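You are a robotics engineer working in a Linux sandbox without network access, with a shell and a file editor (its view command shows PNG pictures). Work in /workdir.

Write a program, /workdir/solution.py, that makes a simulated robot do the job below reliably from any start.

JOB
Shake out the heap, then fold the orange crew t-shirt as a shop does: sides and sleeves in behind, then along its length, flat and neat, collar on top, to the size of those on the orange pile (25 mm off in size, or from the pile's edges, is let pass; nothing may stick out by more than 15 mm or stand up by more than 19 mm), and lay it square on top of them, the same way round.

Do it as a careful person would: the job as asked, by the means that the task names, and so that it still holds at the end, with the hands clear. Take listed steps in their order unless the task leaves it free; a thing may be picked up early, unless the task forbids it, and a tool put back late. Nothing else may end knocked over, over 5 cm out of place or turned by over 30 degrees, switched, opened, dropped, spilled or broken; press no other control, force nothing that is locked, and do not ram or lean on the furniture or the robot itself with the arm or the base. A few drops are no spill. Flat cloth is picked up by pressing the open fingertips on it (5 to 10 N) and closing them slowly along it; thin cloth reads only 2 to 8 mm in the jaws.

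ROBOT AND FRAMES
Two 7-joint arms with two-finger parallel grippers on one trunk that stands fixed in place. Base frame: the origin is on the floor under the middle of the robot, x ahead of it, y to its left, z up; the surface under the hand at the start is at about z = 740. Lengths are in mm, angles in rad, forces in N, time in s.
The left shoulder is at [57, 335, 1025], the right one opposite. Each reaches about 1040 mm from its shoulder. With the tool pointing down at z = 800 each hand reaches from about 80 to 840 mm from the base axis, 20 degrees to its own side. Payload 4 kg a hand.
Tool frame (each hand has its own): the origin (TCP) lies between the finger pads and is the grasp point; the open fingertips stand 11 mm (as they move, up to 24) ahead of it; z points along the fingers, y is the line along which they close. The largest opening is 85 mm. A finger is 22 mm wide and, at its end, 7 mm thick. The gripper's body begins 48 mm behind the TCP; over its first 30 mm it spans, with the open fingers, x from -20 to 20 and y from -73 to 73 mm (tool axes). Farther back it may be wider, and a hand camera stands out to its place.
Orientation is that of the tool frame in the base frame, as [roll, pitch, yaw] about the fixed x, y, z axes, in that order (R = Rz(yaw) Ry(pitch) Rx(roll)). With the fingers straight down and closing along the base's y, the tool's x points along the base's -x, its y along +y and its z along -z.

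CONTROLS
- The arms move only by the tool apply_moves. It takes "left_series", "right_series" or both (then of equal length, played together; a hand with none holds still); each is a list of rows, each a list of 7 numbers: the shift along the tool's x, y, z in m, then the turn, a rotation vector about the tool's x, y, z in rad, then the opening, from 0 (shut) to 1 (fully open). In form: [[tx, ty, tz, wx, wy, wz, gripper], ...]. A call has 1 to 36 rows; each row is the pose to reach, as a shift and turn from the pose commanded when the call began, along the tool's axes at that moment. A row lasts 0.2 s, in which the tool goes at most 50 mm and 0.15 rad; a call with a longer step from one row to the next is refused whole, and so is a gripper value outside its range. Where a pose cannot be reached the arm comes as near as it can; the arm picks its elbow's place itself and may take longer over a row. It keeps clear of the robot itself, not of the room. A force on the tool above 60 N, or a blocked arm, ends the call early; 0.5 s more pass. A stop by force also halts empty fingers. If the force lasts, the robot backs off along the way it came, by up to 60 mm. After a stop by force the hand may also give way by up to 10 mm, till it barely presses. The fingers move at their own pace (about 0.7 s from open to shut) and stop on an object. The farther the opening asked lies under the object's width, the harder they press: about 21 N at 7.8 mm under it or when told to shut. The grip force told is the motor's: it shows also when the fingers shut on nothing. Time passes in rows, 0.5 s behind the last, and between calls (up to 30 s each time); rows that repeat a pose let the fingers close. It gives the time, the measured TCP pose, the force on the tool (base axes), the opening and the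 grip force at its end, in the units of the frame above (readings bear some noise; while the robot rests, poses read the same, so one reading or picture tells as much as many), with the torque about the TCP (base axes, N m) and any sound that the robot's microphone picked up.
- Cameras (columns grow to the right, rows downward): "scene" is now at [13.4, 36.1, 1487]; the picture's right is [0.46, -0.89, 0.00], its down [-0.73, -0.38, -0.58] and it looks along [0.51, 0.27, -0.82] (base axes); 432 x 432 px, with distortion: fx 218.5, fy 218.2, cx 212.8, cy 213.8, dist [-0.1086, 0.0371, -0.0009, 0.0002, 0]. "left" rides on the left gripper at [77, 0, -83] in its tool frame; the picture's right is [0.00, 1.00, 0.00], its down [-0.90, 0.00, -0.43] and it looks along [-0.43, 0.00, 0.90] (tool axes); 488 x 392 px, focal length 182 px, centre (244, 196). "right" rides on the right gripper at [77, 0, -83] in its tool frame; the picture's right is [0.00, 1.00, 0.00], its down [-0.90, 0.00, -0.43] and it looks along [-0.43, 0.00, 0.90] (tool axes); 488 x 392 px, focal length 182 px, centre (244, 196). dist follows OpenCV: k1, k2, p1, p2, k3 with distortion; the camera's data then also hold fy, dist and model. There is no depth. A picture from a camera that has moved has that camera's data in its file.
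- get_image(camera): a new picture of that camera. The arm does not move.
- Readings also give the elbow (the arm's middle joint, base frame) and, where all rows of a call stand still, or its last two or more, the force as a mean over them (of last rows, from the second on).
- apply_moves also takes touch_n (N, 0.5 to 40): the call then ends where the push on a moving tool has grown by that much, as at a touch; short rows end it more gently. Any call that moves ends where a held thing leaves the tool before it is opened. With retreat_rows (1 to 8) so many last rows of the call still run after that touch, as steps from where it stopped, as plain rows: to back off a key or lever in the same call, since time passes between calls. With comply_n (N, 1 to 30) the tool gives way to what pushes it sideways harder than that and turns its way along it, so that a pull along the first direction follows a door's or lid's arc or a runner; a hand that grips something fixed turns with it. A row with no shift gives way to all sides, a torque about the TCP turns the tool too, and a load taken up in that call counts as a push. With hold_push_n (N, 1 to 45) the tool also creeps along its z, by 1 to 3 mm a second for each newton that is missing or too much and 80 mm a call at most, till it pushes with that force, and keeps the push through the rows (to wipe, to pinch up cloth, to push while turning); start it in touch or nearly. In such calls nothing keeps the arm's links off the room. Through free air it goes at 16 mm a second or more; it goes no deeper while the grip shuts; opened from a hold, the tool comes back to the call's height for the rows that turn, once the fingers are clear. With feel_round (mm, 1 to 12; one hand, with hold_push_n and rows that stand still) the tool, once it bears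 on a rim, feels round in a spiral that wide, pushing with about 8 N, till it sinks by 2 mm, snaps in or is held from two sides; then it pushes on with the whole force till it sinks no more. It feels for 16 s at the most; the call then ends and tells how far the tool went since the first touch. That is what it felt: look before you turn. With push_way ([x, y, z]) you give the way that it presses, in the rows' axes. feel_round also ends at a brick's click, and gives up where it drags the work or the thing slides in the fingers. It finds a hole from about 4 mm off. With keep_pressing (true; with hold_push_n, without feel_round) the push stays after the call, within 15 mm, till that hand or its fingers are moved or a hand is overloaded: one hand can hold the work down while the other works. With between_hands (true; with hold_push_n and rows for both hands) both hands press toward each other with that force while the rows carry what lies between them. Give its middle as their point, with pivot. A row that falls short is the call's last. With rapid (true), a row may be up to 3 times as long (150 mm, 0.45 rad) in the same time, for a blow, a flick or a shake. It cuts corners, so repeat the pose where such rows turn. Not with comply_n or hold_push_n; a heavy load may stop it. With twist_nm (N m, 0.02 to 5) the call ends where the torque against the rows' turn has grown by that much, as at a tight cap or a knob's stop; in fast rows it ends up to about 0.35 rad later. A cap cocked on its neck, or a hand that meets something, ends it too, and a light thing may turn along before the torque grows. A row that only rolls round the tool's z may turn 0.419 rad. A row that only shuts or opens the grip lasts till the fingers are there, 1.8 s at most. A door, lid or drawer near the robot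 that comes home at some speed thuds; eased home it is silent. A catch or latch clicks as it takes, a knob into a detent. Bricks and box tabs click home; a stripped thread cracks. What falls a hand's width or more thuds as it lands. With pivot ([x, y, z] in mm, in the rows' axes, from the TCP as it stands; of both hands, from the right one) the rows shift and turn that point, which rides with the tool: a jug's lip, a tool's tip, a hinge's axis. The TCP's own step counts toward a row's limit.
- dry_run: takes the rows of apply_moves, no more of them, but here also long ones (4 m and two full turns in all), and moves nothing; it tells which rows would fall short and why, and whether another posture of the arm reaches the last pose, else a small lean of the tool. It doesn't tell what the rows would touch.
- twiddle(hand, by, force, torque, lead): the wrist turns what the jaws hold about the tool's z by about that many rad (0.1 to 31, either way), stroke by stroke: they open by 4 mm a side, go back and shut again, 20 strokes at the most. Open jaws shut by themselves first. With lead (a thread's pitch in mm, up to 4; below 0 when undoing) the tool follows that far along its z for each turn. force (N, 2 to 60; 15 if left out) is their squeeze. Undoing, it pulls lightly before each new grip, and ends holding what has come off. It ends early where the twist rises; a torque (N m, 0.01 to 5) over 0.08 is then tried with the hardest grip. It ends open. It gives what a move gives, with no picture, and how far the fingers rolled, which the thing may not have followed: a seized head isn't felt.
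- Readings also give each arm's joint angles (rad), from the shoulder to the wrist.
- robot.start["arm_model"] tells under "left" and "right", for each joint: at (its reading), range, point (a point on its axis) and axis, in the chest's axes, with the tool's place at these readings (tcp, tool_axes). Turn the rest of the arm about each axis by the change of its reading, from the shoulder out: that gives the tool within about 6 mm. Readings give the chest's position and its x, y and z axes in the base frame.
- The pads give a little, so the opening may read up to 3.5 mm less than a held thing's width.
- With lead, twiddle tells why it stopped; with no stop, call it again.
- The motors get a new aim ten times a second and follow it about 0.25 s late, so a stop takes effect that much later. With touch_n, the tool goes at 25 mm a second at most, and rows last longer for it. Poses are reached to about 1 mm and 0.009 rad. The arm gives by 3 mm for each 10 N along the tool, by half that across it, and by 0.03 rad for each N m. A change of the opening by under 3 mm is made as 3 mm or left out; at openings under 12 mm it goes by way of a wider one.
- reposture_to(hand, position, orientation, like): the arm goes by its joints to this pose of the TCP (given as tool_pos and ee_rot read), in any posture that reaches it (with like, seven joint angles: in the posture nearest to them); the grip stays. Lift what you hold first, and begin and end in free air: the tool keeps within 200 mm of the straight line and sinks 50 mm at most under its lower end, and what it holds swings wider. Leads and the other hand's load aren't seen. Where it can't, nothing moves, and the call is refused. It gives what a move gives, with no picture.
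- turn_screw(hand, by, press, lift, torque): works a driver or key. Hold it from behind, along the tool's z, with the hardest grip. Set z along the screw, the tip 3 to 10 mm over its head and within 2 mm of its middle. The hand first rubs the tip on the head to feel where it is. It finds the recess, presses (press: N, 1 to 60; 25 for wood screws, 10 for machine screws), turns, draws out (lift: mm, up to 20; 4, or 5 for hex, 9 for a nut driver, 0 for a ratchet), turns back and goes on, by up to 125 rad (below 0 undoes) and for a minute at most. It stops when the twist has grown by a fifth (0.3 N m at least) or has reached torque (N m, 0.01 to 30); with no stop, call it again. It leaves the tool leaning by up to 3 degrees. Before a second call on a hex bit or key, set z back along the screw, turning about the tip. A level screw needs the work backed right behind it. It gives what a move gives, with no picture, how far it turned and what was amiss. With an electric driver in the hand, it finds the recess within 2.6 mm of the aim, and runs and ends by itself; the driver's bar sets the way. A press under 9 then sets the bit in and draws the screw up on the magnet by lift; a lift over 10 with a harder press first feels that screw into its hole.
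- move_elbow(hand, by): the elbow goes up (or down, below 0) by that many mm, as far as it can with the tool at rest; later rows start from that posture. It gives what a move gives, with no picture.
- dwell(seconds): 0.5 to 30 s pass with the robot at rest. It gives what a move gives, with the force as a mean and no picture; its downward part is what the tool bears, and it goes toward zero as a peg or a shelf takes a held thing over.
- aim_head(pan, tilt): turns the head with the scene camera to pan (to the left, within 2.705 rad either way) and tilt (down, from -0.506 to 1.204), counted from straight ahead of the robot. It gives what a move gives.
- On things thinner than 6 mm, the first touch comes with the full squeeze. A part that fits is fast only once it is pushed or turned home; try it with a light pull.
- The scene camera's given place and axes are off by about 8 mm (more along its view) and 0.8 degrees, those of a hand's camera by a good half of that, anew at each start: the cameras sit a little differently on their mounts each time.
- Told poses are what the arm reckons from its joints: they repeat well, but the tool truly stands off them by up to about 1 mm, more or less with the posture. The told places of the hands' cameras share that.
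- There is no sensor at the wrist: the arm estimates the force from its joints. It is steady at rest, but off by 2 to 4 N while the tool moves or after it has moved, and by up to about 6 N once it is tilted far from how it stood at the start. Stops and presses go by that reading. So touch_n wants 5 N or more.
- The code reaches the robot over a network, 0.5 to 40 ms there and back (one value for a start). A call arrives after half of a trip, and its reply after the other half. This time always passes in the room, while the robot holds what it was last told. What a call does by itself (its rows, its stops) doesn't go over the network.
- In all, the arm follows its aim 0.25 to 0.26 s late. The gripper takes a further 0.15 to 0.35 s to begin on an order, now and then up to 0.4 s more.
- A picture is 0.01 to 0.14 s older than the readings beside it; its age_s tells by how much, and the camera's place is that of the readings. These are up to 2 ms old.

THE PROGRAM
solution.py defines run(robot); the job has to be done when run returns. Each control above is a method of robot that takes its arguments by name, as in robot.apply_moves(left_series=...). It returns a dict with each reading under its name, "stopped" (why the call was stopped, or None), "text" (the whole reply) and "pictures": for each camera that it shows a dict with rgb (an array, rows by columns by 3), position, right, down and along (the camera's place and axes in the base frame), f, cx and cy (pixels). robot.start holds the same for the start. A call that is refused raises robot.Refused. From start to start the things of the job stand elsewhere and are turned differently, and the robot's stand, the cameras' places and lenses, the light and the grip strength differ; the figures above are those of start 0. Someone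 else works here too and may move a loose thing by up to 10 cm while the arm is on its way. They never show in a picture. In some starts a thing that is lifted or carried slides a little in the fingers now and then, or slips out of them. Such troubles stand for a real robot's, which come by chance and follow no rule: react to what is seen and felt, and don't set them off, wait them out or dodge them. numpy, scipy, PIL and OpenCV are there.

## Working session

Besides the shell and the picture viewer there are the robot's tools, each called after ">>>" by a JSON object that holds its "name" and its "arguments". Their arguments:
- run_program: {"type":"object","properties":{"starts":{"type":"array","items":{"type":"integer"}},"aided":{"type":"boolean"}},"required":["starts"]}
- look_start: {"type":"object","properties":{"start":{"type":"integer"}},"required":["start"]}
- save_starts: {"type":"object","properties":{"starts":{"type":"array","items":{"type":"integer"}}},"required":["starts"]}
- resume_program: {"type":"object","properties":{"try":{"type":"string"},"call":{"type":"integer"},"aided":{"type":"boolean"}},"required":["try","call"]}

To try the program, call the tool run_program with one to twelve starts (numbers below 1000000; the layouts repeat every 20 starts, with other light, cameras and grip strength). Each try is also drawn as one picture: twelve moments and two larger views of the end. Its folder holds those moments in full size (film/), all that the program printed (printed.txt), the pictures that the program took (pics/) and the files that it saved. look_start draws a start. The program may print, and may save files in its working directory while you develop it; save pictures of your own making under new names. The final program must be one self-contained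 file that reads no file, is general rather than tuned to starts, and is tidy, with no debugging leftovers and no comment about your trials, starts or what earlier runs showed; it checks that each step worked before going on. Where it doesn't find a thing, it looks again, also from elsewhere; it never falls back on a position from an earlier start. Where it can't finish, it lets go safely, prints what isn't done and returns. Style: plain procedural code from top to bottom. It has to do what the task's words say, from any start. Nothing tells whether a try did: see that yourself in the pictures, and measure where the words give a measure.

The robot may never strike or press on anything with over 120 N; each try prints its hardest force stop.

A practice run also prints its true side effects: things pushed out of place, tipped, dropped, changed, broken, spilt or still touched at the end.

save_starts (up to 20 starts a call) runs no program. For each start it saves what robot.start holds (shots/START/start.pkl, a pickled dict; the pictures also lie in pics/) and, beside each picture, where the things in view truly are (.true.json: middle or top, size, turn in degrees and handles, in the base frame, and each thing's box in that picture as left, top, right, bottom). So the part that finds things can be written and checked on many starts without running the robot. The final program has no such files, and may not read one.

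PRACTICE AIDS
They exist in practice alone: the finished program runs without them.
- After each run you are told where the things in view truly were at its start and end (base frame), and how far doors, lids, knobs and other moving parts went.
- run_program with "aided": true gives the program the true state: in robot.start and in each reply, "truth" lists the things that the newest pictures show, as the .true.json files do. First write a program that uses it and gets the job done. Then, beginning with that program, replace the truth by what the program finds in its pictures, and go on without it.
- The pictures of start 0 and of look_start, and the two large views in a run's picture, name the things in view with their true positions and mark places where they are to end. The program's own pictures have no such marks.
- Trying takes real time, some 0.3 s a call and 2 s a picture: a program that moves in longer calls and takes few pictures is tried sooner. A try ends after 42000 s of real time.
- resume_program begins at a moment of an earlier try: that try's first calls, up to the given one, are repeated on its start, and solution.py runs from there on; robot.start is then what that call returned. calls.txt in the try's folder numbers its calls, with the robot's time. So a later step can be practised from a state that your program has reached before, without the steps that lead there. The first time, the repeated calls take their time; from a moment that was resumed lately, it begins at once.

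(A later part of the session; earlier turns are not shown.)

View /workdir/view/tp.png

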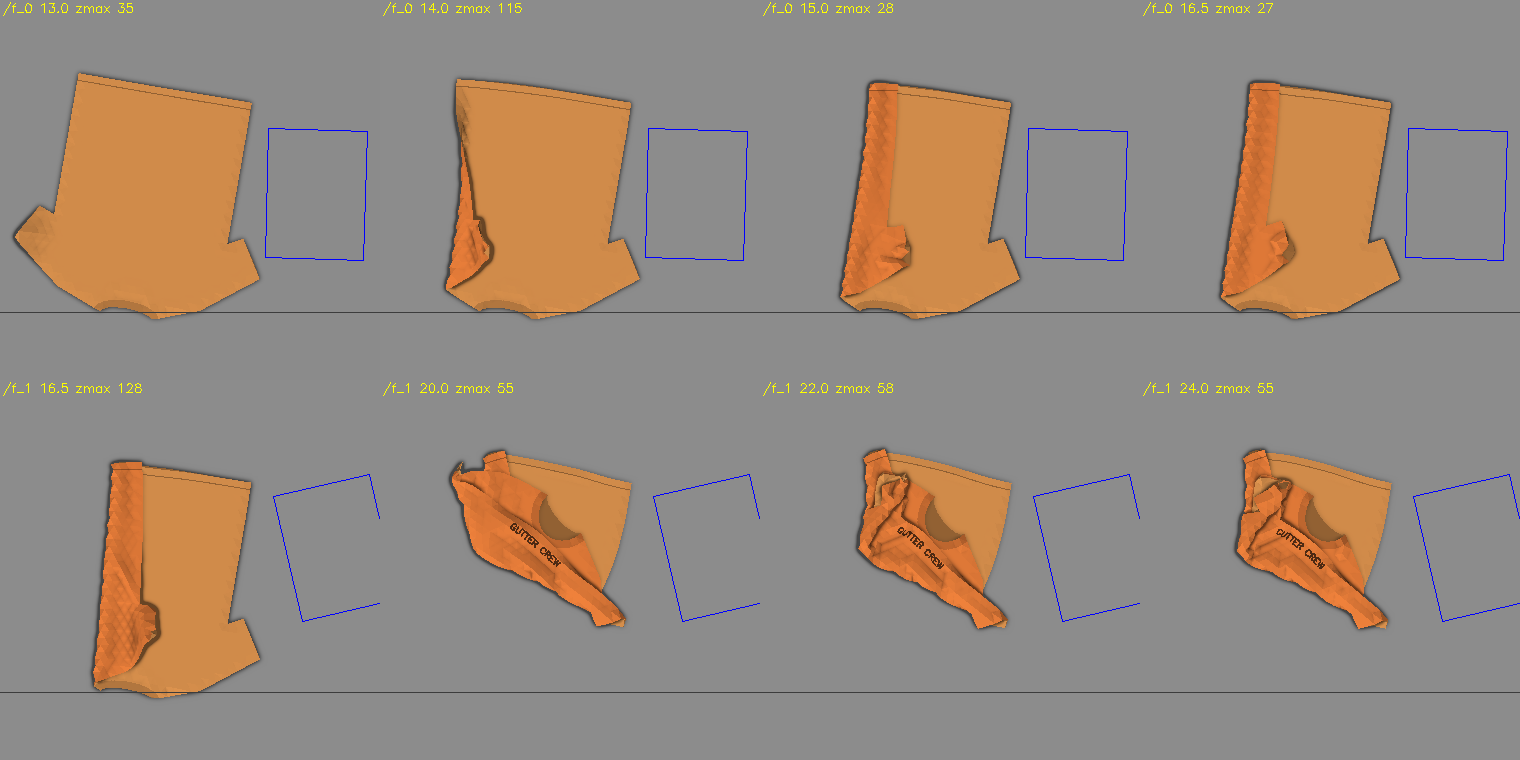

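```bash
cd /workdir; cat sim/mock.py; cat sim/cloth.py; cat sim/pins.py
```

```text
import numpy as np, cv2, pickle, sys, os, time, json, copy
sys.path[:0]=['/workdir/sim','/workdir/tools']
from scipy.spatial.transform import Rotation as Rot
from PIL import Image
import cloth, kin, vz
from cloth import K, v4, BOX, BT, fingers, tipz
H=('left','right'); DT=0.025
class Refused(Exception): pass
def tube(a,b,r,n=8):
    d=(b-a)/np.linalg.norm(b-a); u=np.cross(d,[.3,.5,.81]); u/=np.linalg.norm(u); w=np.cross(d,u); t=np.arange(n)*2*np.pi/n
    ring=np.cos(t)[:,None]*u+np.sin(t)[:,None]*w; m=7
    P=np.vstack([a-d*r+ring*r*.4]+[a+(b-a)*k/(m-3)+ring*r for k in range(m-2)]+[b+d*r+ring*r*.4])
    return P,np.array([[[j*n+i,j*n+(i+1)%n,j*n+n+i],[j*n+(i+1)%n,j*n+n+(i+1)%n,j*n+n+i]] for j in range(m-1) for i in range(n)]).reshape(-1,3)
def texture(g):
    T=np.ones((2,800,1000),np.float32); t=np.zeros((800,1000),np.uint8); cv2.putText(t,'GUTTER CREW',(408,int(800-g['neck'][1]+g.get('pr',215))),0,.85,255,4); T[0]-=t/255*.65
    for s,d in enumerate((g['fd'],g['bd'])):
        t=np.zeros((800,1000),np.uint8); cv2.ellipse(t,(500,int(800-g['neck'][1])),(int(g['neck'][0])+10,int(d)+10),0,0,180,255,22); T[s]-=t/255*.15; T[s,778:781]*=.7
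    return T
class Robot:
    Refused=Refused
    def __init__(s,seed,out,aided=False,par=None,state=None):
        s.rng=r=np.random.default_rng(seed); s.out=out; os.makedirs(out+'/pics',exist_ok=True); s.aided=aided; s.n=0; s.t=0.; s.active=0.; s.frames=[]; s.minc={}; s.maxF=0
        st=pickle.load(open(f'/workdir/shots/{seed%20}/start.pkl','rb')); s.c=c=cloth.Cloth(par={**cloth.PAR,**(par or {})}); s.tex=texture(c.geo); s.slip=(par or {}).get('slip',0)
        s.head=list(st['head pan, tilt']); s.sc={k:v for k,v in st['pictures']['scene'].items() if k!='rgb'}; s.a={}
        for h in H:
            q=np.array(st[h+'_joint angles']); p,R,_,_=kin.fk(h,q); pc=st['pictures'][h]; p0=np.array(st[h+'_tool_pos']); R0=Rot.from_euler('xyz',st[h+'_ee_rot']).as_matrix()
            s.a[h]=dict(q=q,p=p,R=R,cp=p.copy(),cR=R.copy(),f=[(p.copy(),R.copy())]*2,w=85.,g=85.,pin=None,F=np.zeros(3),sq=0.,stall=False,
                        mount=(R0.T@(pc['position']-p0),R0.T@np.stack([pc['right'],pc['down'],pc['along']],1)))
        s.err={k:(r.normal(0,e/1.7,3),Rot.from_rotvec(r.normal(0,np.radians(e/10)/1.7,3)).as_matrix()) for k,e in(('scene',8),('left',4.5),('right',4.5))}
        s.gain=r.uniform(.7,1.1)*r.uniform(.93,1.07,3)
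        piles=[(588,-189,-91),(668,-250,-77),(656,-302,-75),(614,-313,-90),(578,-208,-86),(616,-203,-93),(514,-189,-105),(574,-299,-86),(650,-230,-82),(619,-314,-88),(545,-185,-103),(640,-280,-90),(746,-200,-100),(677,-324,-83),(570,-188,-100),(530,-201,-91),(555,-248,-102),(576,-252,-78),(549,-217,-83),(630,-250,-88)]
        x,y,a=piles[seed%20]; a=np.radians(a+90); s.pile=(np.array([x,y]),a); c.box[8:12]=[x/1000,y/1000,np.cos(a),np.sin(a)]
        s.quiet=0; s.sync(True)
        if isinstance(state,np.ndarray): c.x[:c.nc]=state; s.quiet=99
        elif state is not None: state(c,r)
        else: s.heap(seed)
        s.start=s.reply(None,['scene','left','right']); s.start['arm_model']=st['arm_model']
    def heap(s,seed):
        c=s.c; f=f'/workdir/sim/heaps/{c.nc}_{seed%40}.npy'; r=np.random.default_rng(seed%40)
        if not os.path.exists(f):
            c.flat(np.array([600,330]),r.uniform(0,6.3),z=1450); i=r.integers(c.nc); c.x[:c.nc,:2]+=[.46,.25]-c.x[i,:2]; c.w[i]=0; c.par[5]=4; c.step(600); c.par[5]=c.P['damp']
            for k in range(140): c.v[i]=[.15*np.cos(k/9),.15*np.sin(k/9),-.19,0]; c.step(10)
            c.w[i]=c.w0[i]; c.step(600); c.x[:c.nc,:2]+=[.46,.25]-c.x[:c.nc,:2].mean(0); c.step(100); os.makedirs('/workdir/sim/heaps',exist_ok=True); np.save(f,c.x[:c.nc])
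        c.x[:c.nc]=np.load(f); c.v[:]=0; s.quiet=99
        if seed<100:
            f=f[:-4]+'s.npy'
            if not os.path.exists(f):
                c.flat(np.array([600,330]),r.uniform(0,6.3),z=1560); i=c.keys[3]; c.x[:c.nc,:2]+=[.46,.25]-c.x[i,:2]; c.w[i]=0; c.par[5]=4; c.step(600); c.par[5]=c.P['damp']; d=np.array([0,1.])
                for k in range(140): c.v[i]=[.15*np.cos(k/9),.15*np.sin(k/9),-.18,0]; c.step(10)
                c.v[i,:3]=(np.r_[c.x[:c.nc,:2].mean(0)+d*.2,.76]-c.x[i,:3])/1.0; c.step(400); c.w[i]=c.w0[i]; c.step(400)
                a=(-2.15 if seed%2 else 1.0)-np.arctan2(d[1],d[0]); Q=c.x[:c.nc,:2]-c.x[:c.nc,:2].mean(0); c.x[:c.nc,:2]=Q@np.array([[np.cos(a),np.sin(a)],[-np.sin(a),np.cos(a)]])+[.47,.25]; np.save(f,c.x[:c.nc])
            c.x[:c.nc]=np.load(f); c.v[:]=0
    def sync(s,jump=False):
        c=s.c; cap=[]
        for k,h in enumerate(H):
            a=s.a[h]; sl=slice(c.nc+32*k,c.nc+32*k+32); X=(fingers(a['w'])@a['R'].T+a['p'])/1000
            if a.get('ghost',-9)>s.t-DT*1.5:
                L=(c.x[:c.nc,:3]*1000-a['p'])@a['R']
                if a['w']<30 or((np.abs(L[:,0])<22)&(np.abs(np.abs(L[:,1])-a['w']/2-8)<20)&(L[:,2]<tipz(a['w'])-6)&(L[:,2]>-60)).any(): a['ghost']=s.t+.05
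                c.x[sl,:3]=X+(2 if a['ghost']>s.t else 0); c.v[sl]=0
            elif jump: c.x[sl,:3]=X; c.v[sl]=0
            else: c.v[sl,:3]=(X-c.x[sl,:3])/DT
            if a['pin'] is not None and not jump: i,L=a['pin']; c.v[i,:3]=((L@a['R'].T+a['p'])/1000-c.x[i,:3])/DT
            for p,q,r in kin.caps(h,a['q'])[:5]: cap+=[[*(p/1000),r/1000],[*((q-p)/1000),0]]
        c.cap=np.array(cap); c.ncap=len(cap)//2
    def support(s,P):
        c=s.c; z=740.; d=P[:2]-s.pile[0]; a=s.pile[1]
        if abs(d@[np.cos(a),np.sin(a)])<186 and abs(d@[-np.sin(a),np.cos(a)])<143: z=779.
        if P[0]<245 or P[1]>790: return 0.
        if P[2]>z+45: return z
        X=c.x[c.tr][:,:,:3]*1000-P; cr=X[:,:,0]*np.roll(X[:,:,1],1,1)-X[:,:,1]*np.roll(X[:,:,0],1,1); zz=X[:,:,2].mean(1)
        n=int((((cr>0).all(1)|(cr<0).all(1))&(zz<6)&(zz>z-P[2]-5)).sum()); th=c.par[1]*1000
        return z+(th*(.5+n*.8) if n else 0)
    def tick(s,aims):
        c=s.c; s.t+=DT
        for k,h in enumerate(H):
            a=s.a[h]; p,R=aims[h]
            for j in range(2):
                fp,fR=a['f'][j]; p=fp+(p-fp)*.19; R=fR@Rot.from_rotvec(Rot.from_matrix(fR.T@R).as_rotvec()*.19).as_matrix(); a['f']=[(p,R) if i==j else a['f'][i] for i in range(2)]
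            if a['g']>a['w']+.5:
                a['w']=min(a['g'],a['w']+121*DT); a['stall']=False
                if a['pin'] is not None: c.w[a['pin'][0]]=c.w0[0]; a['pin']=None; a['ghost']=s.t+.2
            elif a['g']<a['w']-.1 and not a['stall']:
                if a['sq']<2.5 or a['w']>40: a['w']=max(a['g'],a['w']-(121 if a['w']>25 else 60)*DT)
                if a['w']<=40 and(a['sq']>=2.5 or a['w']<3): a['stall']=True; s.pin(h)
            if a['pin'] is not None and s.slip and s.rng.random()<s.slip*DT: c.w[a['pin'][0]]=c.w0[0]; a['pin']=None; a['ghost']=s.t+.2; a['w']=14.; a['g0']=a['g']; a['g']=14.; a['ts']=s.t; print('  [mock] slip',h)
            if 'ts' in a and s.t>a['ts']+1: a.pop('ts'); a['g']=min(a['g'],a['g0']); a['stall']=False
            a['F']=np.zeros(3)
            if p[2]<850:
                t=tipz(a['w']); tips=np.array([[x,sy*(a['w']/2+y),t] for sy in(-1,1) for x,y in((-11,0),(11,0),(-11,7),(11,7))])@R.T+p
                pen=max(s.support(T)-T[2] for T in(tips[np.argmin(tips[:4,2])],tips[4+np.argmin(tips[4:,2])]))
                if pen>0: p=p+[0,0,pen]; a['F'][2]=pen*3.3; s.maxF=max(s.maxF,pen*3.3)
            if np.abs(p-a['p']).max()>.02 or np.abs(R-a['R']).max()>1e-4:
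                q=kin.ik(h,a['q'],p,R,4); d=q-a['q']; a['q']=a['q']+d*min(1,2.5*DT/(np.abs(d).max()+1e-9)); a['p'],a['R'],_,_=kin.fk(h,a['q'])
        X=c.x[:c.nc,:3]*1000; near=min(np.linalg.norm(X-s.a[h]['p'],axis=1).min() for h in H)<90
        if near or s.quiet<12:
            s.sync(); c.out[:]=0; c.step(10); s.active+=DT; s.quiet=s.quiet+1 if np.quantile(np.abs(c.v[:c.nc]).max(1),.98)<.008 and not near else 0
            for k,h in enumerate(H): y=s.a[h]['R'][:,1]; s.a[h]['sq']=min(-c.out[2*k,:3]@y,c.out[2*k+1,:3]@y)/50/2.5e-7
        else: s.sync(True)
        if round(s.t/DT)%8==0:
            for k,v in kin.clearance(s.a['left']['q'],s.a['right']['q']).items():
                if v<s.minc.get(k,(1e9,))[0]: s.minc[k]=(round(v),round(s.t,1))
        if round(s.t/DT)%20==0: s.frames.append((s.t,(c.x[:c.nc,:3]*1000).astype(np.float32),{h:(s.a[h]['q'].copy(),s.a[h]['w']) for h in H}))
    def pin(s,h):
        c=s.c; a=s.a[h]; L=(c.x[:c.nc,:3]*1000-a['p'])@a['R']; t=tipz(a['w']); e=c.ed[:c.ne]; ids=[]
        for u in np.linspace(0,1,7):
            Q=L[e[:,0]]*(1-u)+L[e[:,1]]*u; ok=(np.abs(Q[:,0])<11)&(np.abs(Q[:,1])<a['w']/2+3)&(Q[:,2]<t-1)&(Q[:,2]>t-38); ids+=list(e[ok,int(u>.5)])
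        if not ids:
            for u in np.linspace(0,1,7):
                Q=L[e[:,0]]*(1-u)+L[e[:,1]]*u; ok=(np.abs(Q[:,0])<9)&(np.abs(Q[:,1])<5)&(Q[:,2]<t+8)&(Q[:,2]>t-38); ids+=list(e[ok,int(u>.5)])
            print('  [mock] lenient')
        i=np.array([k for k in np.unique(ids) if c.w[k]>0],int)
        if len(i): a['pin']=(i,L[i]); c.w[i]=0
        print('  [mock] pin',h,'w %.1f'%a['w'],c.uv[i].round().astype(int).tolist()[:14] if len(i)<15 else (len(i),c.uv[i].min(0).round(),c.uv[i].max(0).round()))
    def aims(s): return {h:(s.a[h]['cp'],s.a[h]['cR']) for h in H}
    def wait(s,T):
        for _ in range(int(round(T/DT))): s.tick(s.aims())
    def apply_moves(s,left_series=None,right_series=None,rapid=False,touch_n=None,hold_push_n=None,push_way=None,keep_pressing=False):
        ser={h:np.array(x,float) for h,x in zip(H,(left_series,right_series)) if x is not None}; n=len(next(iter(ser.values()))); k=3 if rapid else 1; stop=None; rows={}
        for h,x in ser.items():
            R=Rot.from_rotvec(np.vstack([np.zeros(3),x[:,3:6]])); d=np.diff(np.vstack([np.zeros(3),x[:,:3]]),axis=0); dr=(R[:-1].inv()*R[1:]).as_rotvec(); an=np.linalg.norm(dr,axis=1)
            roll=(np.abs(dr[:,:2]).max(1)<1e-3)&(an<.419)&(np.linalg.norm(d,axis=1)<1e-4)
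            if len(x)!=n or not 1<=n<=36 or np.linalg.norm(d,axis=1).max()>.05*k+1e-6 or ((an>.15*k+1e-6)&~roll).any() or x[:,6].min()<0 or x[:,6].max()>1 or(rapid and hold_push_n): raise Refused(f'bad rows {h} {len(x)} {np.linalg.norm(d,axis=1).max()} {an.max()}')
            a=s.a[h]; rows[h]=[(a['cp']+a['cR']@r[:3]*1000,a['cR']@Rot.from_rotvec(r[3:6]).as_matrix(),r[6]*85) for r in x]
        off={h:np.zeros(3) for h in ser}; F0={h:s.a[h]['F'][2] for h in ser}; way={h:s.a[h]['cR']@np.array(push_way if push_way is not None else[0,0,1.]) for h in ser}
        for i in range(n):
            fr={h:(s.a[h]['cp']-off[h],s.a[h]['cR']) for h in ser}; dist=max(np.linalg.norm(rows[h][i][0]-fr[h][0]) for h in ser); ang=max(np.abs(rows[h][i][1]-fr[h][1]).max() for h in ser)
            grip=any(abs(rows[h][i][2]-s.a[h]['g'])>1 for h in ser)and dist<.1 and ang<1e-3; m=int(max(.2,dist/25 if touch_n else 0)/DT+.5); j=0
            for h in ser:
                if 'ts' not in s.a[h]: s.a[h]['g']=rows[h][i][2]
            while j<m or(grip and j<72 and(j<14 or any(abs(s.a[h]['w']-s.a[h]['g'])>.6 and not s.a[h]['stall'] for h in ser))):
                j+=1; t=min(1,j/m)
                for h in ser:
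                    a=s.a[h]
                    if hold_push_n:
                        e=hold_push_n-a['F'][2]; v=max(16,2*e) if a['F'][2]==0 else 2*e
                        if a['g']<a['w']-.6 and not a['stall']: v=min(v,0)*3
                        off[h]=off[h]+way[h]*v*DT
                    a['cp']=fr[h][0]+(rows[h][i][0]-fr[h][0])*t+off[h]; a['cR']=fr[h][1]@Rot.from_rotvec(Rot.from_matrix(fr[h][1].T@rows[h][i][1]).as_rotvec()*t).as_matrix()
                s.tick(s.aims())
                if any(s.a[h]['F'][2]-F0[h]>(touch_n or 60) for h in ser): stop='touch' if touch_n else 'force'; break
            if stop:
                for h in ser: s.a[h]['cp']=s.a[h]['p']-[0,0,2.]
                break
        s.wait(.5)
        for h in ser:
            a=s.a[h]; e=np.linalg.norm(a['cp']-a['p']); er=Rot.from_matrix(a['cR'].T@a['R']).magnitude()
            if (e>6 and a['F'][2]==0) or er>.05: print('  [mock] SHORT',h,round(e),round(er,2),a['cp'].round(),a['q'].round(2)); a['cp'],a['cR']=a['p'].copy(),a['R'].copy()
        return s.reply(stop)
    def reposture_to(s,hand,position,orientation,like=None):
        a=s.a[hand]; R=Rot.from_euler('xyz',orientation).as_matrix(); q=kin.ik(hand,np.array(like,float),np.array(position,float),R,60); q0=a['q'].copy(); n=int((.5+np.abs(q-q0).max()/1.5)/DT)
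        if np.linalg.norm(kin.fk(hand,q)[0]-position)>3: raise Refused('no posture')
        for k in range(1,n+1):
            a['q']=q0+(q-q0)*(1-np.cos(np.pi*k/n))/2; a['p'],a['R'],_,_=kin.fk(hand,a['q']); a['cp'],a['cR']=a['p'].copy(),a['R'].copy(); a['f']=[(a['p'].copy(),a['R'].copy())]*2; s.tick(s.aims())
        s.wait(.5); return s.reply(None)
    def dwell(s,seconds): s.wait(seconds); return s.reply(None)
    def aim_head(s,pan,tilt): d=max(abs(pan-s.head[0]),abs(tilt-s.head[1])); s.head=[pan,tilt]; s.wait(.6+d*1.5); return s.reply(None)
    def get_image(s,camera): return s.reply(None,[camera])
    def camera(s,cam):
        if cam=='scene':
            p,t=s.head; f=np.array([np.cos(p),np.sin(p),0]); r=np.array([np.sin(p),-np.cos(p),0]); al=f*np.cos(t)-np.array([0,0,np.sin(t)]); dn=np.cross(al,r)
            return {**s.sc,'position':np.array([-56.5,0,1555.7])+al*101.4-dn*24.7,'right':r,'down':dn,'along':al}
        a=s.a[cam]; A=a['R']@a['mount'][1]; return dict(position=a['p']+a['R']@a['mount'][0],right=A[:,0],down=A[:,1],along=A[:,2],f=181.7,cx=244.,cy=196.)
    def render(s,p,W,Hh,X=None,arms=None):
        c=s.c; X=c.x[:c.nc,:3]*1000 if X is None else X; arms=arms or{h:(s.a[h]['q'],s.a[h]['w']) for h in H}
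        u,v=np.meshgrid(np.arange(W),np.arange(Hh)); x=(u-p['cx'])/p['f']; y=(v-p['cy'])/p.get('fy',p['f'])
        if p.get('dist') is not None: q=cv2.undistortPoints(np.stack([x,y],-1).reshape(-1,1,2),np.eye(3),np.array(p['dist'])).reshape(Hh,W,2); x,y=q[...,0],q[...,1]
        D=p['along']+x[...,None]*p['right']+y[...,None]*p['down']; o=p['position']; t=(740-o[2])/np.minimum(D[...,2],-1e-6); P=o+D*t[...,None]
        tab=(t>0)&(P[...,0]>245)&(P[...,0]<1040)&(P[...,1]<790); zb=np.where(tab,t+1,1e9).ravel(); img=np.where(tab[...,None],[135,140,142],np.where((P[...,0]>1040)[...,None],[175,172,172],[105,98,95])).astype(np.float32).reshape(-1,3)
        ob=np.zeros((W*Hh,4)); ib=np.full(W*Hh,-1,np.int32); parts=[]
        def draw(V,T,at,id0):
            z=(V-o)@p['along']; uv=vz.project(p,V); bad=(z<12)|(np.linalg.norm(V-o,axis=1)>z*(2.2 if 'dist' in p else 9)); K.raster(v4(np.c_[np.nan_to_num(uv),np.where(bad,-1,z)]),at,np.ascontiguousarray(T,np.int32),len(T),W,Hh,zb,ob,ib,id0)
        N=np.cross(X[c.tr[:,1]]-X[c.tr[:,0]],X[c.tr[:,2]]-X[c.tr[:,0]]); N/=np.linalg.norm(N,axis=1)[:,None]+1e-9; sg=np.sign(((o-X[c.tr[:,0]])*N).sum(1)); lit=(N*sg[:,None])@np.array([-.3,.2,.93])
        draw(X,c.tr,v4(np.concatenate([c.uv[c.tr][:,:,:2],np.repeat((.72+.28*lit)[:,None,None],3,1),np.repeat(((c.side+0.)+(sg<0)*2)[:,None,None],3,1)],2).reshape(-1,4)),0)
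        a=s.pile[1]; f=np.array([np.cos(a),np.sin(a)]); r=np.array([f[1],-f[0]]); g=c.geo; L=g['neck'][1]
        for z in (745,755,765,772,779):
            U=np.array([[0,L-186],[-143,L-372],[143,L-372],[143,L-25],[85,L],[0,L-15],[-85,L],[-143,L-25]],float); T=np.array([[0,i,i%7+1] for i in range(1,8)]); sh=0 if z>760 else 16
            draw(np.c_[s.pile[0]+U[:,:1]*r*.95+((U[:,1:]-L+186+sh)*.925-9)*f,np.full(8,z)],T,v4(np.c_[U[T.ravel()],np.full(21,1 if z==779 else .6)]),0)
        for h in H:
            q,w=arms[h]; tp,R,_,_=kin.fk(h,q); cp=kin.caps(h,q); F=fingers(w)
            for k in range(4): draw(F[8*k:8*k+8]@R.T+tp,BT,np.zeros((36,4)),100000)
            for sy in(-1,1): draw((BOX*[26,sy*22,45]+[-13,sy*(w/4+22),-95])@R.T+tp,BT,np.zeros((36,4)),100000)
            draw((BOX*[52,76,95]+[-26,-38,-150])@R.T+tp,BT,np.zeros((36,4)),100000)
            for k,(a_,b_,r_) in enumerate(cp[:5]):
                if k==3 or(k in(2,4) and np.linalg.norm(cp[4][0]-o)<70): continue
                V,T=tube(a_,b_,r_); draw(V,T,np.zeros((len(T)*3,4)),200000)
        m=(ib>=0)&(ib<100000); q=ob[m]; sd=np.round(q[:,3]).astype(int); tx=np.where(sd<2,s.tex[sd%2,np.clip(800-q[:,1],0,799).astype(int),np.clip(q[:,0]+500,0,999).astype(int)],.75)
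        img[m]=np.where((tx<.5)[:,None],q[:,2:3]*[85,62,52],(q[:,2]*tx)[:,None]*[195,108,55]); img[(ib>=100000)]=28; img[ib>=200000]=170
        return np.clip(cv2.GaussianBlur(img.reshape(Hh,W,3),(0,0),.6)*s.gain+s.rng.normal(0,2,(Hh,W,3)),0,255).astype(np.uint8)
    def reply(s,stop,cams=()):
        s.n+=1; r={'stopped':stop,'text':'','clock':round(s.t,1),'pictures':{},'head pan, tilt':list(s.head)}
        for h in H:
            a=s.a[h]; r.update({h+'_tool_pos':a['p'].round(1).tolist(),h+'_ee_rot':Rot.from_matrix(a['R']).as_euler('xyz').round(3).tolist(),h+'_wrist_force':a['F'].round(1).tolist(),h+'_gripper_width':round(a['w'] if a['pin'] is not None or not a['stall'] else 0.,1),h+'_grasp_force':21. if a['stall'] else 0.,h+'_joint angles':a['q'].round(3).tolist(),h+'_elbow':kin.fk(h,a['q'])[2][3].round(1).tolist()})
        for cam in cams:
            p=s.camera(cam); dp,dR=s.err[cam]; A=np.stack([p['right'],p['down'],p['along']],1); B=A@dR; tr={**p,'position':p['position']+A@dp,'right':B[:,0],'down':B[:,1],'along':B[:,2]}
            p['rgb']=s.render(tr,*((432,432) if cam=='scene' else(488,392))); r['pictures'][cam]=p; f=f'{s.out}/pics/{s.n-1:03d}_{cam}'
            Image.fromarray(p['rgb']).save(f+'.png',compress_level=1); json.dump({k:np.asarray(v).tolist() for k,v in p.items() if k!='rgb'},open(f+'.json','w')); np.save(f+'.npy',(s.c.x[:s.c.nc,:3]*1000).astype(np.float32))
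        if s.aided:
            X=s.c.x[:s.c.nc,:3]*1000; k=X[s.c.keys].round().tolist(); r['truth']=[dict(name='orange crew t-shirt',centre=X.mean(0).round().tolist(),top_z=round(X[:,2].max()),own_corners=k[:4],neck=k[4]),dict(name='folded crew t-shirt',centre=[*s.pile[0],769],yaw=np.degrees(s.pile[1])-90,size=[286,372,20])]
        return r
    def film(s,t0=0,t1=1e9,n=24,name='film',cols=6):
        fr=[f for f in s.frames if t0<=f[0]<=t1]; fr=[fr[i] for i in np.linspace(0,len(fr)-1,n).round().astype(int)]; ims=[]
        o=np.array([1750,700,1750.]); al=np.array([480,150,1080])-o; al/=np.linalg.norm(al); r=np.cross(al,[0,0,1]); r/=np.linalg.norm(r)
        for t,X,arms in fr:
            im=s.render(dict(position=o,right=r,down=np.cross(al,r),along=al,f=300,cx=140,cy=140),280,280,X,arms); cv2.putText(im,'%.1f'%t,(2,12),0,.45,(255,255,0)); ims.append(im)
        Image.fromarray(np.vstack([np.hstack(ims[i:i+cols]) for i in range(0,n,cols)])).save(f'{s.out}/{name}.png')
def go(prog,seed,aided=False,tag='m',par=None,state=None,entry='run'):
    import shutil, traceback, contextlib
    out=f'/workdir/local/{tag}_{seed}'; shutil.rmtree(out,ignore_errors=True); r=Robot(seed,out,aided,par,state); os.chdir(out); g={'__name__':'sol'}; t=time.time()
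    with open('printed.txt','w',buffering=1) as f, contextlib.redirect_stdout(f):
        try: exec(compile(open(prog).read(),prog,'exec'),g); g[entry](r)
        except Exception: traceback.print_exc(file=f)
        r.wait(.5); print('END t=%.0f active=%.0f real=%.0f maxF=%.0f'%(r.t,r.active,time.time()-t,r.maxF),r.minc)
    r.film(); pickle.dump(r.frames,open('frames.pkl','wb')); np.save('end.npy',r.c.x[:r.c.nc]); return r
if __name__=='__main__':
    a=sys.argv; kw=dict(x.split('=') for x in a[3:]); par={k:float(kw.pop(k)) for k in list(kw) if k in cloth.PAR or k=='slip'}
    for sd in a[2].split(','): go(os.path.abspath(a[1]) if a[1][0]=='/' else '/workdir/'+a[1],int(sd),par=par,**kw)
import numpy as np, cv2, os
from scipy.spatial import Delaunay
import jit
K=jit.build(os.path.dirname(os.path.abspath(__file__))+'/kern.py')
GEO=dict(hem=(255,0),pit=(255,415),cuff=(298,392),tip=(365,500),sh=(210,620),neck=(75,672),fd=85,bd=22)
PAR=dict(h=24.,B=8e-6,rho=0.2,th=0.0024,mu_c=0.5,mu_t=0.5,mu_g=1.5,damp=1.2,air=0.25,bd=0.02,comp=0.01,sq=0)
def seg(a,b,h):
    a,b=np.array(a,float),np.array(b,float); n=max(1,int(round(np.linalg.norm(b-a)/h))); return [a+(b-a)*k/n for k in range(n)]
def mesh(g,h,sq=0):
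    m=lambda p:(-p[0],p[1]); pts=[]; tris=[]; side=[]; idx={}
    for s,dep in ((0,g['fd']),(1,g['bd'])):
        B=[]; nx,ny=g['neck']; na=int(round((np.pi*(nx+dep)/2+20)/h/2))*2
        arc=[np.array([nx*np.cos(t),ny-dep*np.sin(t)]) for t in np.linspace(0,np.pi,na+1)[:-1]]
        R=[g[k] for k in('hem','pit','cuff','tip','sh','neck')]; Lf=[m(p) for p in R[::-1]]
        for i in range(5): B+=[(p,i!=2 or k==0) for k,p in enumerate(seg(R[i],R[i+1],h))]
        B+=[(p,k==0) for k,p in enumerate(arc)]
        for i in range(5): B+=[(p,i!=2 or k==0) for k,p in enumerate(seg(Lf[i],Lf[i+1],h))]
        B+=[(p,k==0) for k,p in enumerate(seg(Lf[-1],R[0],h))]
        poly=np.array([p for p,_ in B],np.float32); P=list(B)
        hx=510/round(510/h); hy=415/round(415/h)
        for j,y in enumerate(np.arange(hy,900,hy) if sq else np.arange(h*.866,900,h*.866)):
            for x in (np.arange(-30,30)*hx-255%hx*0+(round(510/h)%2)*hx/2 if sq else np.arange(-30,30)*h+(j%2)*h/2):
                if cv2.pointPolygonTest(poly,(float(x),float(y)),True)>.55*h: P.append((np.array([x,y]),False))
        ids=[]
        for p,sh in P:
            k=(round(p[0],2),round(p[1],2),-1 if sh else s)
            if k not in idx: idx[k]=len(pts); pts.append([p[0],p[1],0 if sh else 1-2*s])
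            ids.append(idx[k])
        Q=np.array([p for p,_ in P])
        Qd=Q+(np.c_[np.cos(np.pi*Q[:,1]/hy)*np.cos(np.pi*(Q[:,0]+255)/hx)*0+np.cos(np.pi*Q[:,1]/hy)*.01,0*Q[:,0]] if sq else 0)
        for t in Delaunay(Qd).simplices:
            c=Q[t].mean(0)
            if cv2.pointPolygonTest(poly,(float(c[0]),float(c[1])),True)>1 and abs(np.linalg.det(Q[t[1:]]-Q[t[0]]))>5: tris.append([ids[k] for k in (t if s==0 else t[::-1])]); side.append(s)
    tris=np.array(tris); side=np.array(side); pts=np.array(pts)
    _,keep=np.unique(np.sort(tris,1),axis=0,return_index=True)
    return pts,tris[np.sort(keep)].astype(np.int32),side[np.sort(keep)]
BOX=np.array([[x,y,z] for x in(0,1) for y in(0,1) for z in(0,1)],float)
BT=np.array([[0,1,3],[0,3,2],[4,6,7],[4,7,5],[0,4,5],[0,5,1],[2,3,7],[2,7,6],[0,2,6],[0,6,4],[1,5,7],[1,7,3]])
def tipz(w): return 11+57*(np.sqrt(1-(0.652-(85-w)/114)**2)-0.758)*13/13.5
def fingers(w):
    t=tipz(w); o=[]
    for s in(-1,1):
        o.append(BOX*[22,s*7,38]+[-11,s*w/2,t-38]); b=BOX*[24,s*16,40]+[-12,s*(w/2+3),t-78]; o.append(b)
    return np.vstack(o)
def v4(a): a=np.asarray(a,float); return np.ascontiguousarray(np.concatenate([a,np.zeros(a.shape[:-1]+(4-a.shape[-1],))],-1))
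def edges(tr): return np.unique(np.sort(np.vstack([tr[:,[0,1]],tr[:,[1,2]],tr[:,[0,2]]]),1),axis=0)
class Cloth:
    def __init__(s,geo=GEO,par=PAR):
        s.geo,s.P=geo,par; s.uv,s.tr,s.side=mesh(geo,par['h'],par['sq']); s.nc=nc=len(s.uv); s.n=n=nc+64; U=s.uv[:,:2]/1000
        gt=np.vstack([BT+nc+8*k for k in range(8)]); s.alltr=np.vstack([s.tr,gt]).astype(np.int32)
        e=edges(s.tr); s.ne=len(e); s.el=np.linalg.norm(U[e[:,0]]-U[e[:,1]],axis=1); s.ed=np.vstack([e,edges(gt)]).astype(np.int32)
        a,b=U[s.tr[:,1]]-U[s.tr[:,0]],U[s.tr[:,2]]-U[s.tr[:,0]]; ar=np.abs(a[:,0]*b[:,1]-a[:,1]*b[:,0])/2
        s.w0=np.r_[np.full(nc,nc/(ar.sum()*par['rho'])),np.zeros(64)]; s.w=s.w0.copy(); adj={}
        for k,t in enumerate(s.tr):
            for i in range(3): adj.setdefault(tuple(sorted((t[i],t[(i+1)%3]))),[]).append((k,t[(i+2)%3]))
        bi=[];bw=[]; cot=lambda a,b:a@b/abs(a[0]*b[1]-a[1]*b[0])
        for (i,j),l in adj.items():
            for p in range(len(l)):
              for q in range(p):
                if s.side[l[p][0]]!=s.side[l[q][0]]: continue
                c,d=l[p][1],l[q][1]; e0=U[j]-U[i]; c1,c2,c3,c4=cot(e0,U[c]-U[i]),cot(e0,U[d]-U[i]),cot(-e0,U[c]-U[j]),cot(-e0,U[d]-U[j])
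                k=np.array([c3+c4,c1+c2,-c1-c3,-c2-c4])*np.sqrt(par['B']/(ar[l[p][0]]+ar[l[q][0]])); mx=np.abs(k).max(); lim=np.sqrt(par['B']/(.866*(par['h']/1000)**2))*2
                bi.append([i,j,c,d]); bw.append(k*min(1,lim/mx))
        s.bi=np.array(bi,np.int32); s.bw=np.array(bw); s.x=np.zeros((n,4)); s.v=np.zeros((n,4)); s.xp=s.x.copy(); s.fo=s.x.copy(); s.x[nc:,:3]=3+np.random.rand(64,3)*.01
        s.grp=np.r_[np.zeros(nc),np.repeat(np.arange(4),16)].astype(np.int32); s.out=np.zeros((8,4))
        s.par=np.array([5e-4,par['th'],par['mu_c'],par['mu_t'],par['mu_g'],par['damp'],.74,par['comp'],1e-4]); s.cap=np.zeros((2,4)); s.ncap=0
        s.box=np.array([[.6425,-.21,1,0,.3975,1.,.74,.0],[9,9,1,0,.186,.143,.779,.7],[0.03,0,1,0,.125,.48,.85,.80]]).ravel()
        s.lo=np.zeros((len(s.ed),4)); s.hi=s.lo.copy(); s.st=np.zeros(16385,np.int32); s.it=np.zeros(600000,np.int32)
        s.ci=np.zeros((60000,4),np.int32); s.cw=np.zeros((60000,4)); s.cn=s.cw.copy(); s.hk=np.zeros(2*262144); s.hn=np.zeros((262144,4)); s.tick=5; s.m=0
        near=lambda p,sd=0:int(np.argmin(np.linalg.norm(s.uv-[p[0],p[1],sd],axis=1))); g=geo
        s.keys=[near((-g['hem'][0],0)),near(g['hem']),near((-g['tip'][0],g['tip'][1])),near(g['tip']),near((0,g['neck'][1]-g['bd']),-1)]
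    def flat(s,c,yaw,up=1,z=745):
        u=s.uv[:,:2]-[0,s.geo['neck'][1]/2]; f=np.array([np.cos(yaw),np.sin(yaw)]); r=np.array([f[1],-f[0]])*up
        s.x[:s.nc,:2]=(c+u[:,:1]*r+u[:,1:]*f)/1000; s.x[:s.nc,2]=(z+up*s.uv[:,2]*1.5)/1000; s.v[:]=0
    def step(s,k=1):
        T=0.004; th=s.par[1]
        for _ in range(k):
            s.tick+=1
            K.grid(s.x,s.v,s.alltr,3,len(s.alltr),th+.001,T,s.lo,s.hi,s.st,s.it)
            m=K.vf(s.x,s.v,s.w,s.n,s.nc,s.alltr,th,T,s.lo,s.hi,s.st,s.it,s.ci,s.cw,s.cn,s.hk,s.hn,s.tick)
            K.grid(s.x,s.v,s.ed,2,len(s.ed),th/2+.0004,T,s.lo,s.hi,s.st,s.it)
            s.m=m=K.ee(m,s.x,s.v,s.w,s.nc,s.ed,th,T,s.lo,s.hi,s.st,s.it,s.ci,s.cw,s.cn,s.hk,s.hn,s.tick)
            K.forces(s.x,s.v,s.fo,s.nc,s.bi,s.bw,len(s.bi),s.P['bd']*.1,s.tr,len(s.tr),s.P['air'])
            for j in range(5): K.sub(s.x,s.v,s.xp,s.w,s.fo,s.n,s.nc,s.ed,s.el,s.ne,m,s.ci,s.cw,s.cn,s.par,s.cap,s.ncap,s.box,s.grp,s.out)
import sys,os,time; sys.path[:0]=['/workdir/sim','/workdir/tools']
import numpy as np, cv2, cloth, mock
from cloth import K,v4
from PIL import Image
class Sim:
    def __init__(s,**par):
        s.c=c=cloth.Cloth(par={**cloth.PAR,**par}); s.tex=mock.texture(c.geo); s.g={}; s.ims=[]; s.t=0; s.pile=None
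    @property
    def X(s): return s.c.x[:s.c.nc,:3]*1000
    def setpile(s,x,y,a): s.c.box[8:12]=[x/1000,y/1000,np.cos(a),np.sin(a)]; s.pile=(x,y,a)
    def node(s,u,v): return int(np.argmin(np.linalg.norm(s.c.uv[:,:2]-[u,v],axis=1)))
    def at(s,u,v): return s.X[s.node(u,v)]
    def grab(s,h,p,r=16,mat=False):
        X=s.X; d=np.linalg.norm((s.c.uv[:,:2] if mat else X[:,:2])-np.array(p[:2]),axis=1); i=np.where(d<max(r,d.min()+5))[0]
        s.g[h]=[i,X[i].mean(0)]; s.c.w[i]=0; return X[i].mean(0)
    def drop(s,*hs):
        for h in hs or list(s.g): s.c.w[s.g.pop(h)[0]]=s.c.w0[0]
    def move(s,speed=250,/,**to):
        T=max(np.linalg.norm(np.array(p)-s.g[h][1]) for h,p in to.items())/speed; n=max(1,int(T/.0025))
        for h,p in to.items(): s.c.v[s.g[h][0],:3]=(np.array(p)-s.g[h][1])/1000/(n*.0025); s.g[h][1]=np.array(p,float)
        s.c.step(n); s.t+=n*.0025
        for h in to: s.c.v[s.g[h][0]]=0
    def wait(s,T): s.c.step(int(T/.0025)); s.t+=T
    def view(s,o,al,r,f,W,H,X=None,height=False):
        c=s.c; X=s.X if X is None else X; dn=np.cross(al,r); z=(X-o)@al; uv=np.c_[W/2+f*((X-o)@r)/z,H/2+f*((X-o)@dn)/z,z]
        N=np.cross(X[c.tr[:,1]]-X[c.tr[:,0]],X[c.tr[:,2]]-X[c.tr[:,0]]); N/=np.linalg.norm(N,axis=1)[:,None]+1e-9; sg=np.sign(((o-X[c.tr[:,0]])*N).sum(1)); lit=(N*sg[:,None])@(np.array([-.45,.35,.82]))
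        zb=np.full(W*H,1e9); ob=np.zeros((W*H,4)); ib=np.full(W*H,-1,np.int32)
        K.raster(v4(uv),v4(np.concatenate([c.uv[c.tr][:,:,:2],np.repeat((.6+.4*lit)[:,None,None],3,1),np.repeat(((c.side+0.)+(sg<0)*2)[:,None,None],3,1)],2).reshape(-1,4)),c.tr,len(c.tr),W,H,zb,ob,ib,0)
        m=ib>=0; q=ob[m]; sd=np.round(q[:,3]).astype(int); tx=np.where(sd<2,s.tex[sd%2,np.clip(800-q[:,1],0,799).astype(int),np.clip(q[:,0]+500,0,999).astype(int)],.7)
        img=np.full((W*H,3),140.); img[m]=(q[:,2]*tx)[:,None]*np.where((sd==0)[:,None],[240,130,60],[225,150,80]); zz=np.where(m,zb,zb[m].max()+3).reshape(H,W).astype(np.float32)
        ao=np.clip(1-np.maximum(zz-cv2.GaussianBlur(zz,(0,0),2.5),0)/12,.5,1)
        return np.clip(img.reshape(H,W,3)*ao[...,None],0,255).astype(np.uint8)
    def top(s,c=(620,200),size=1000,px=330,txt='',X=None,below=False):
        k=-1 if below else 1
        im=s.view(np.array([c[0],c[1],740+k*1e5]),np.array([0,0,-1.*k]),np.array([0,-1.*k,0]),1e5*px/size,px,px,X); P=lambda p:(int(px/2-k*(p[1]-c[1])*px/size),int(px/2-(p[0]-c[0])*px/size))
        cv2.line(im,P((245,2000)),P((245,-2000)),(60,60,60))
        if s.pile:
            x,y,a=s.pile; f=np.array([np.cos(a),np.sin(a)]); r=np.array([-f[1],f[0]]); cv2.polylines(im,[np.array([P([x,y]+f*u+r*v) for u,v in((186,143),(186,-143),(-186,-143),(-186,143))])],True,(0,0,255))
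        for y in getattr(s,'lines',()): cv2.line(im,P((0,y)),P((1200,y)),(0,120,255))
        cv2.putText(im,txt+' zmax %.0f'%((s.X if X is None else X)[:,2].max()-740),(2,12),0,.42,(255,255,0)); s.ims.append(im); return im
    def side(s,o=(-100,200,1500),tgt=(560,200,1100),f=280,px=330,txt=''):
        o=np.array(o,float); al=np.array(tgt)-o; al/=np.linalg.norm(al); r=np.cross(al,[0,0,1]); r/=np.linalg.norm(r); im=s.view(o,al,r,f,px,px); cv2.putText(im,txt,(2,12),0,.42,(255,255,0)); s.ims.append(im)
def sheet(ims,cols,name):
    ims=list(ims)
    while len(ims)%cols: ims.append(ims[0]*0)
    Image.fromarray(np.vstack([np.hstack(ims[i:i+cols]) for i in range(0,len(ims),cols)])).save(f'/workdir/view/{name}.png')
```

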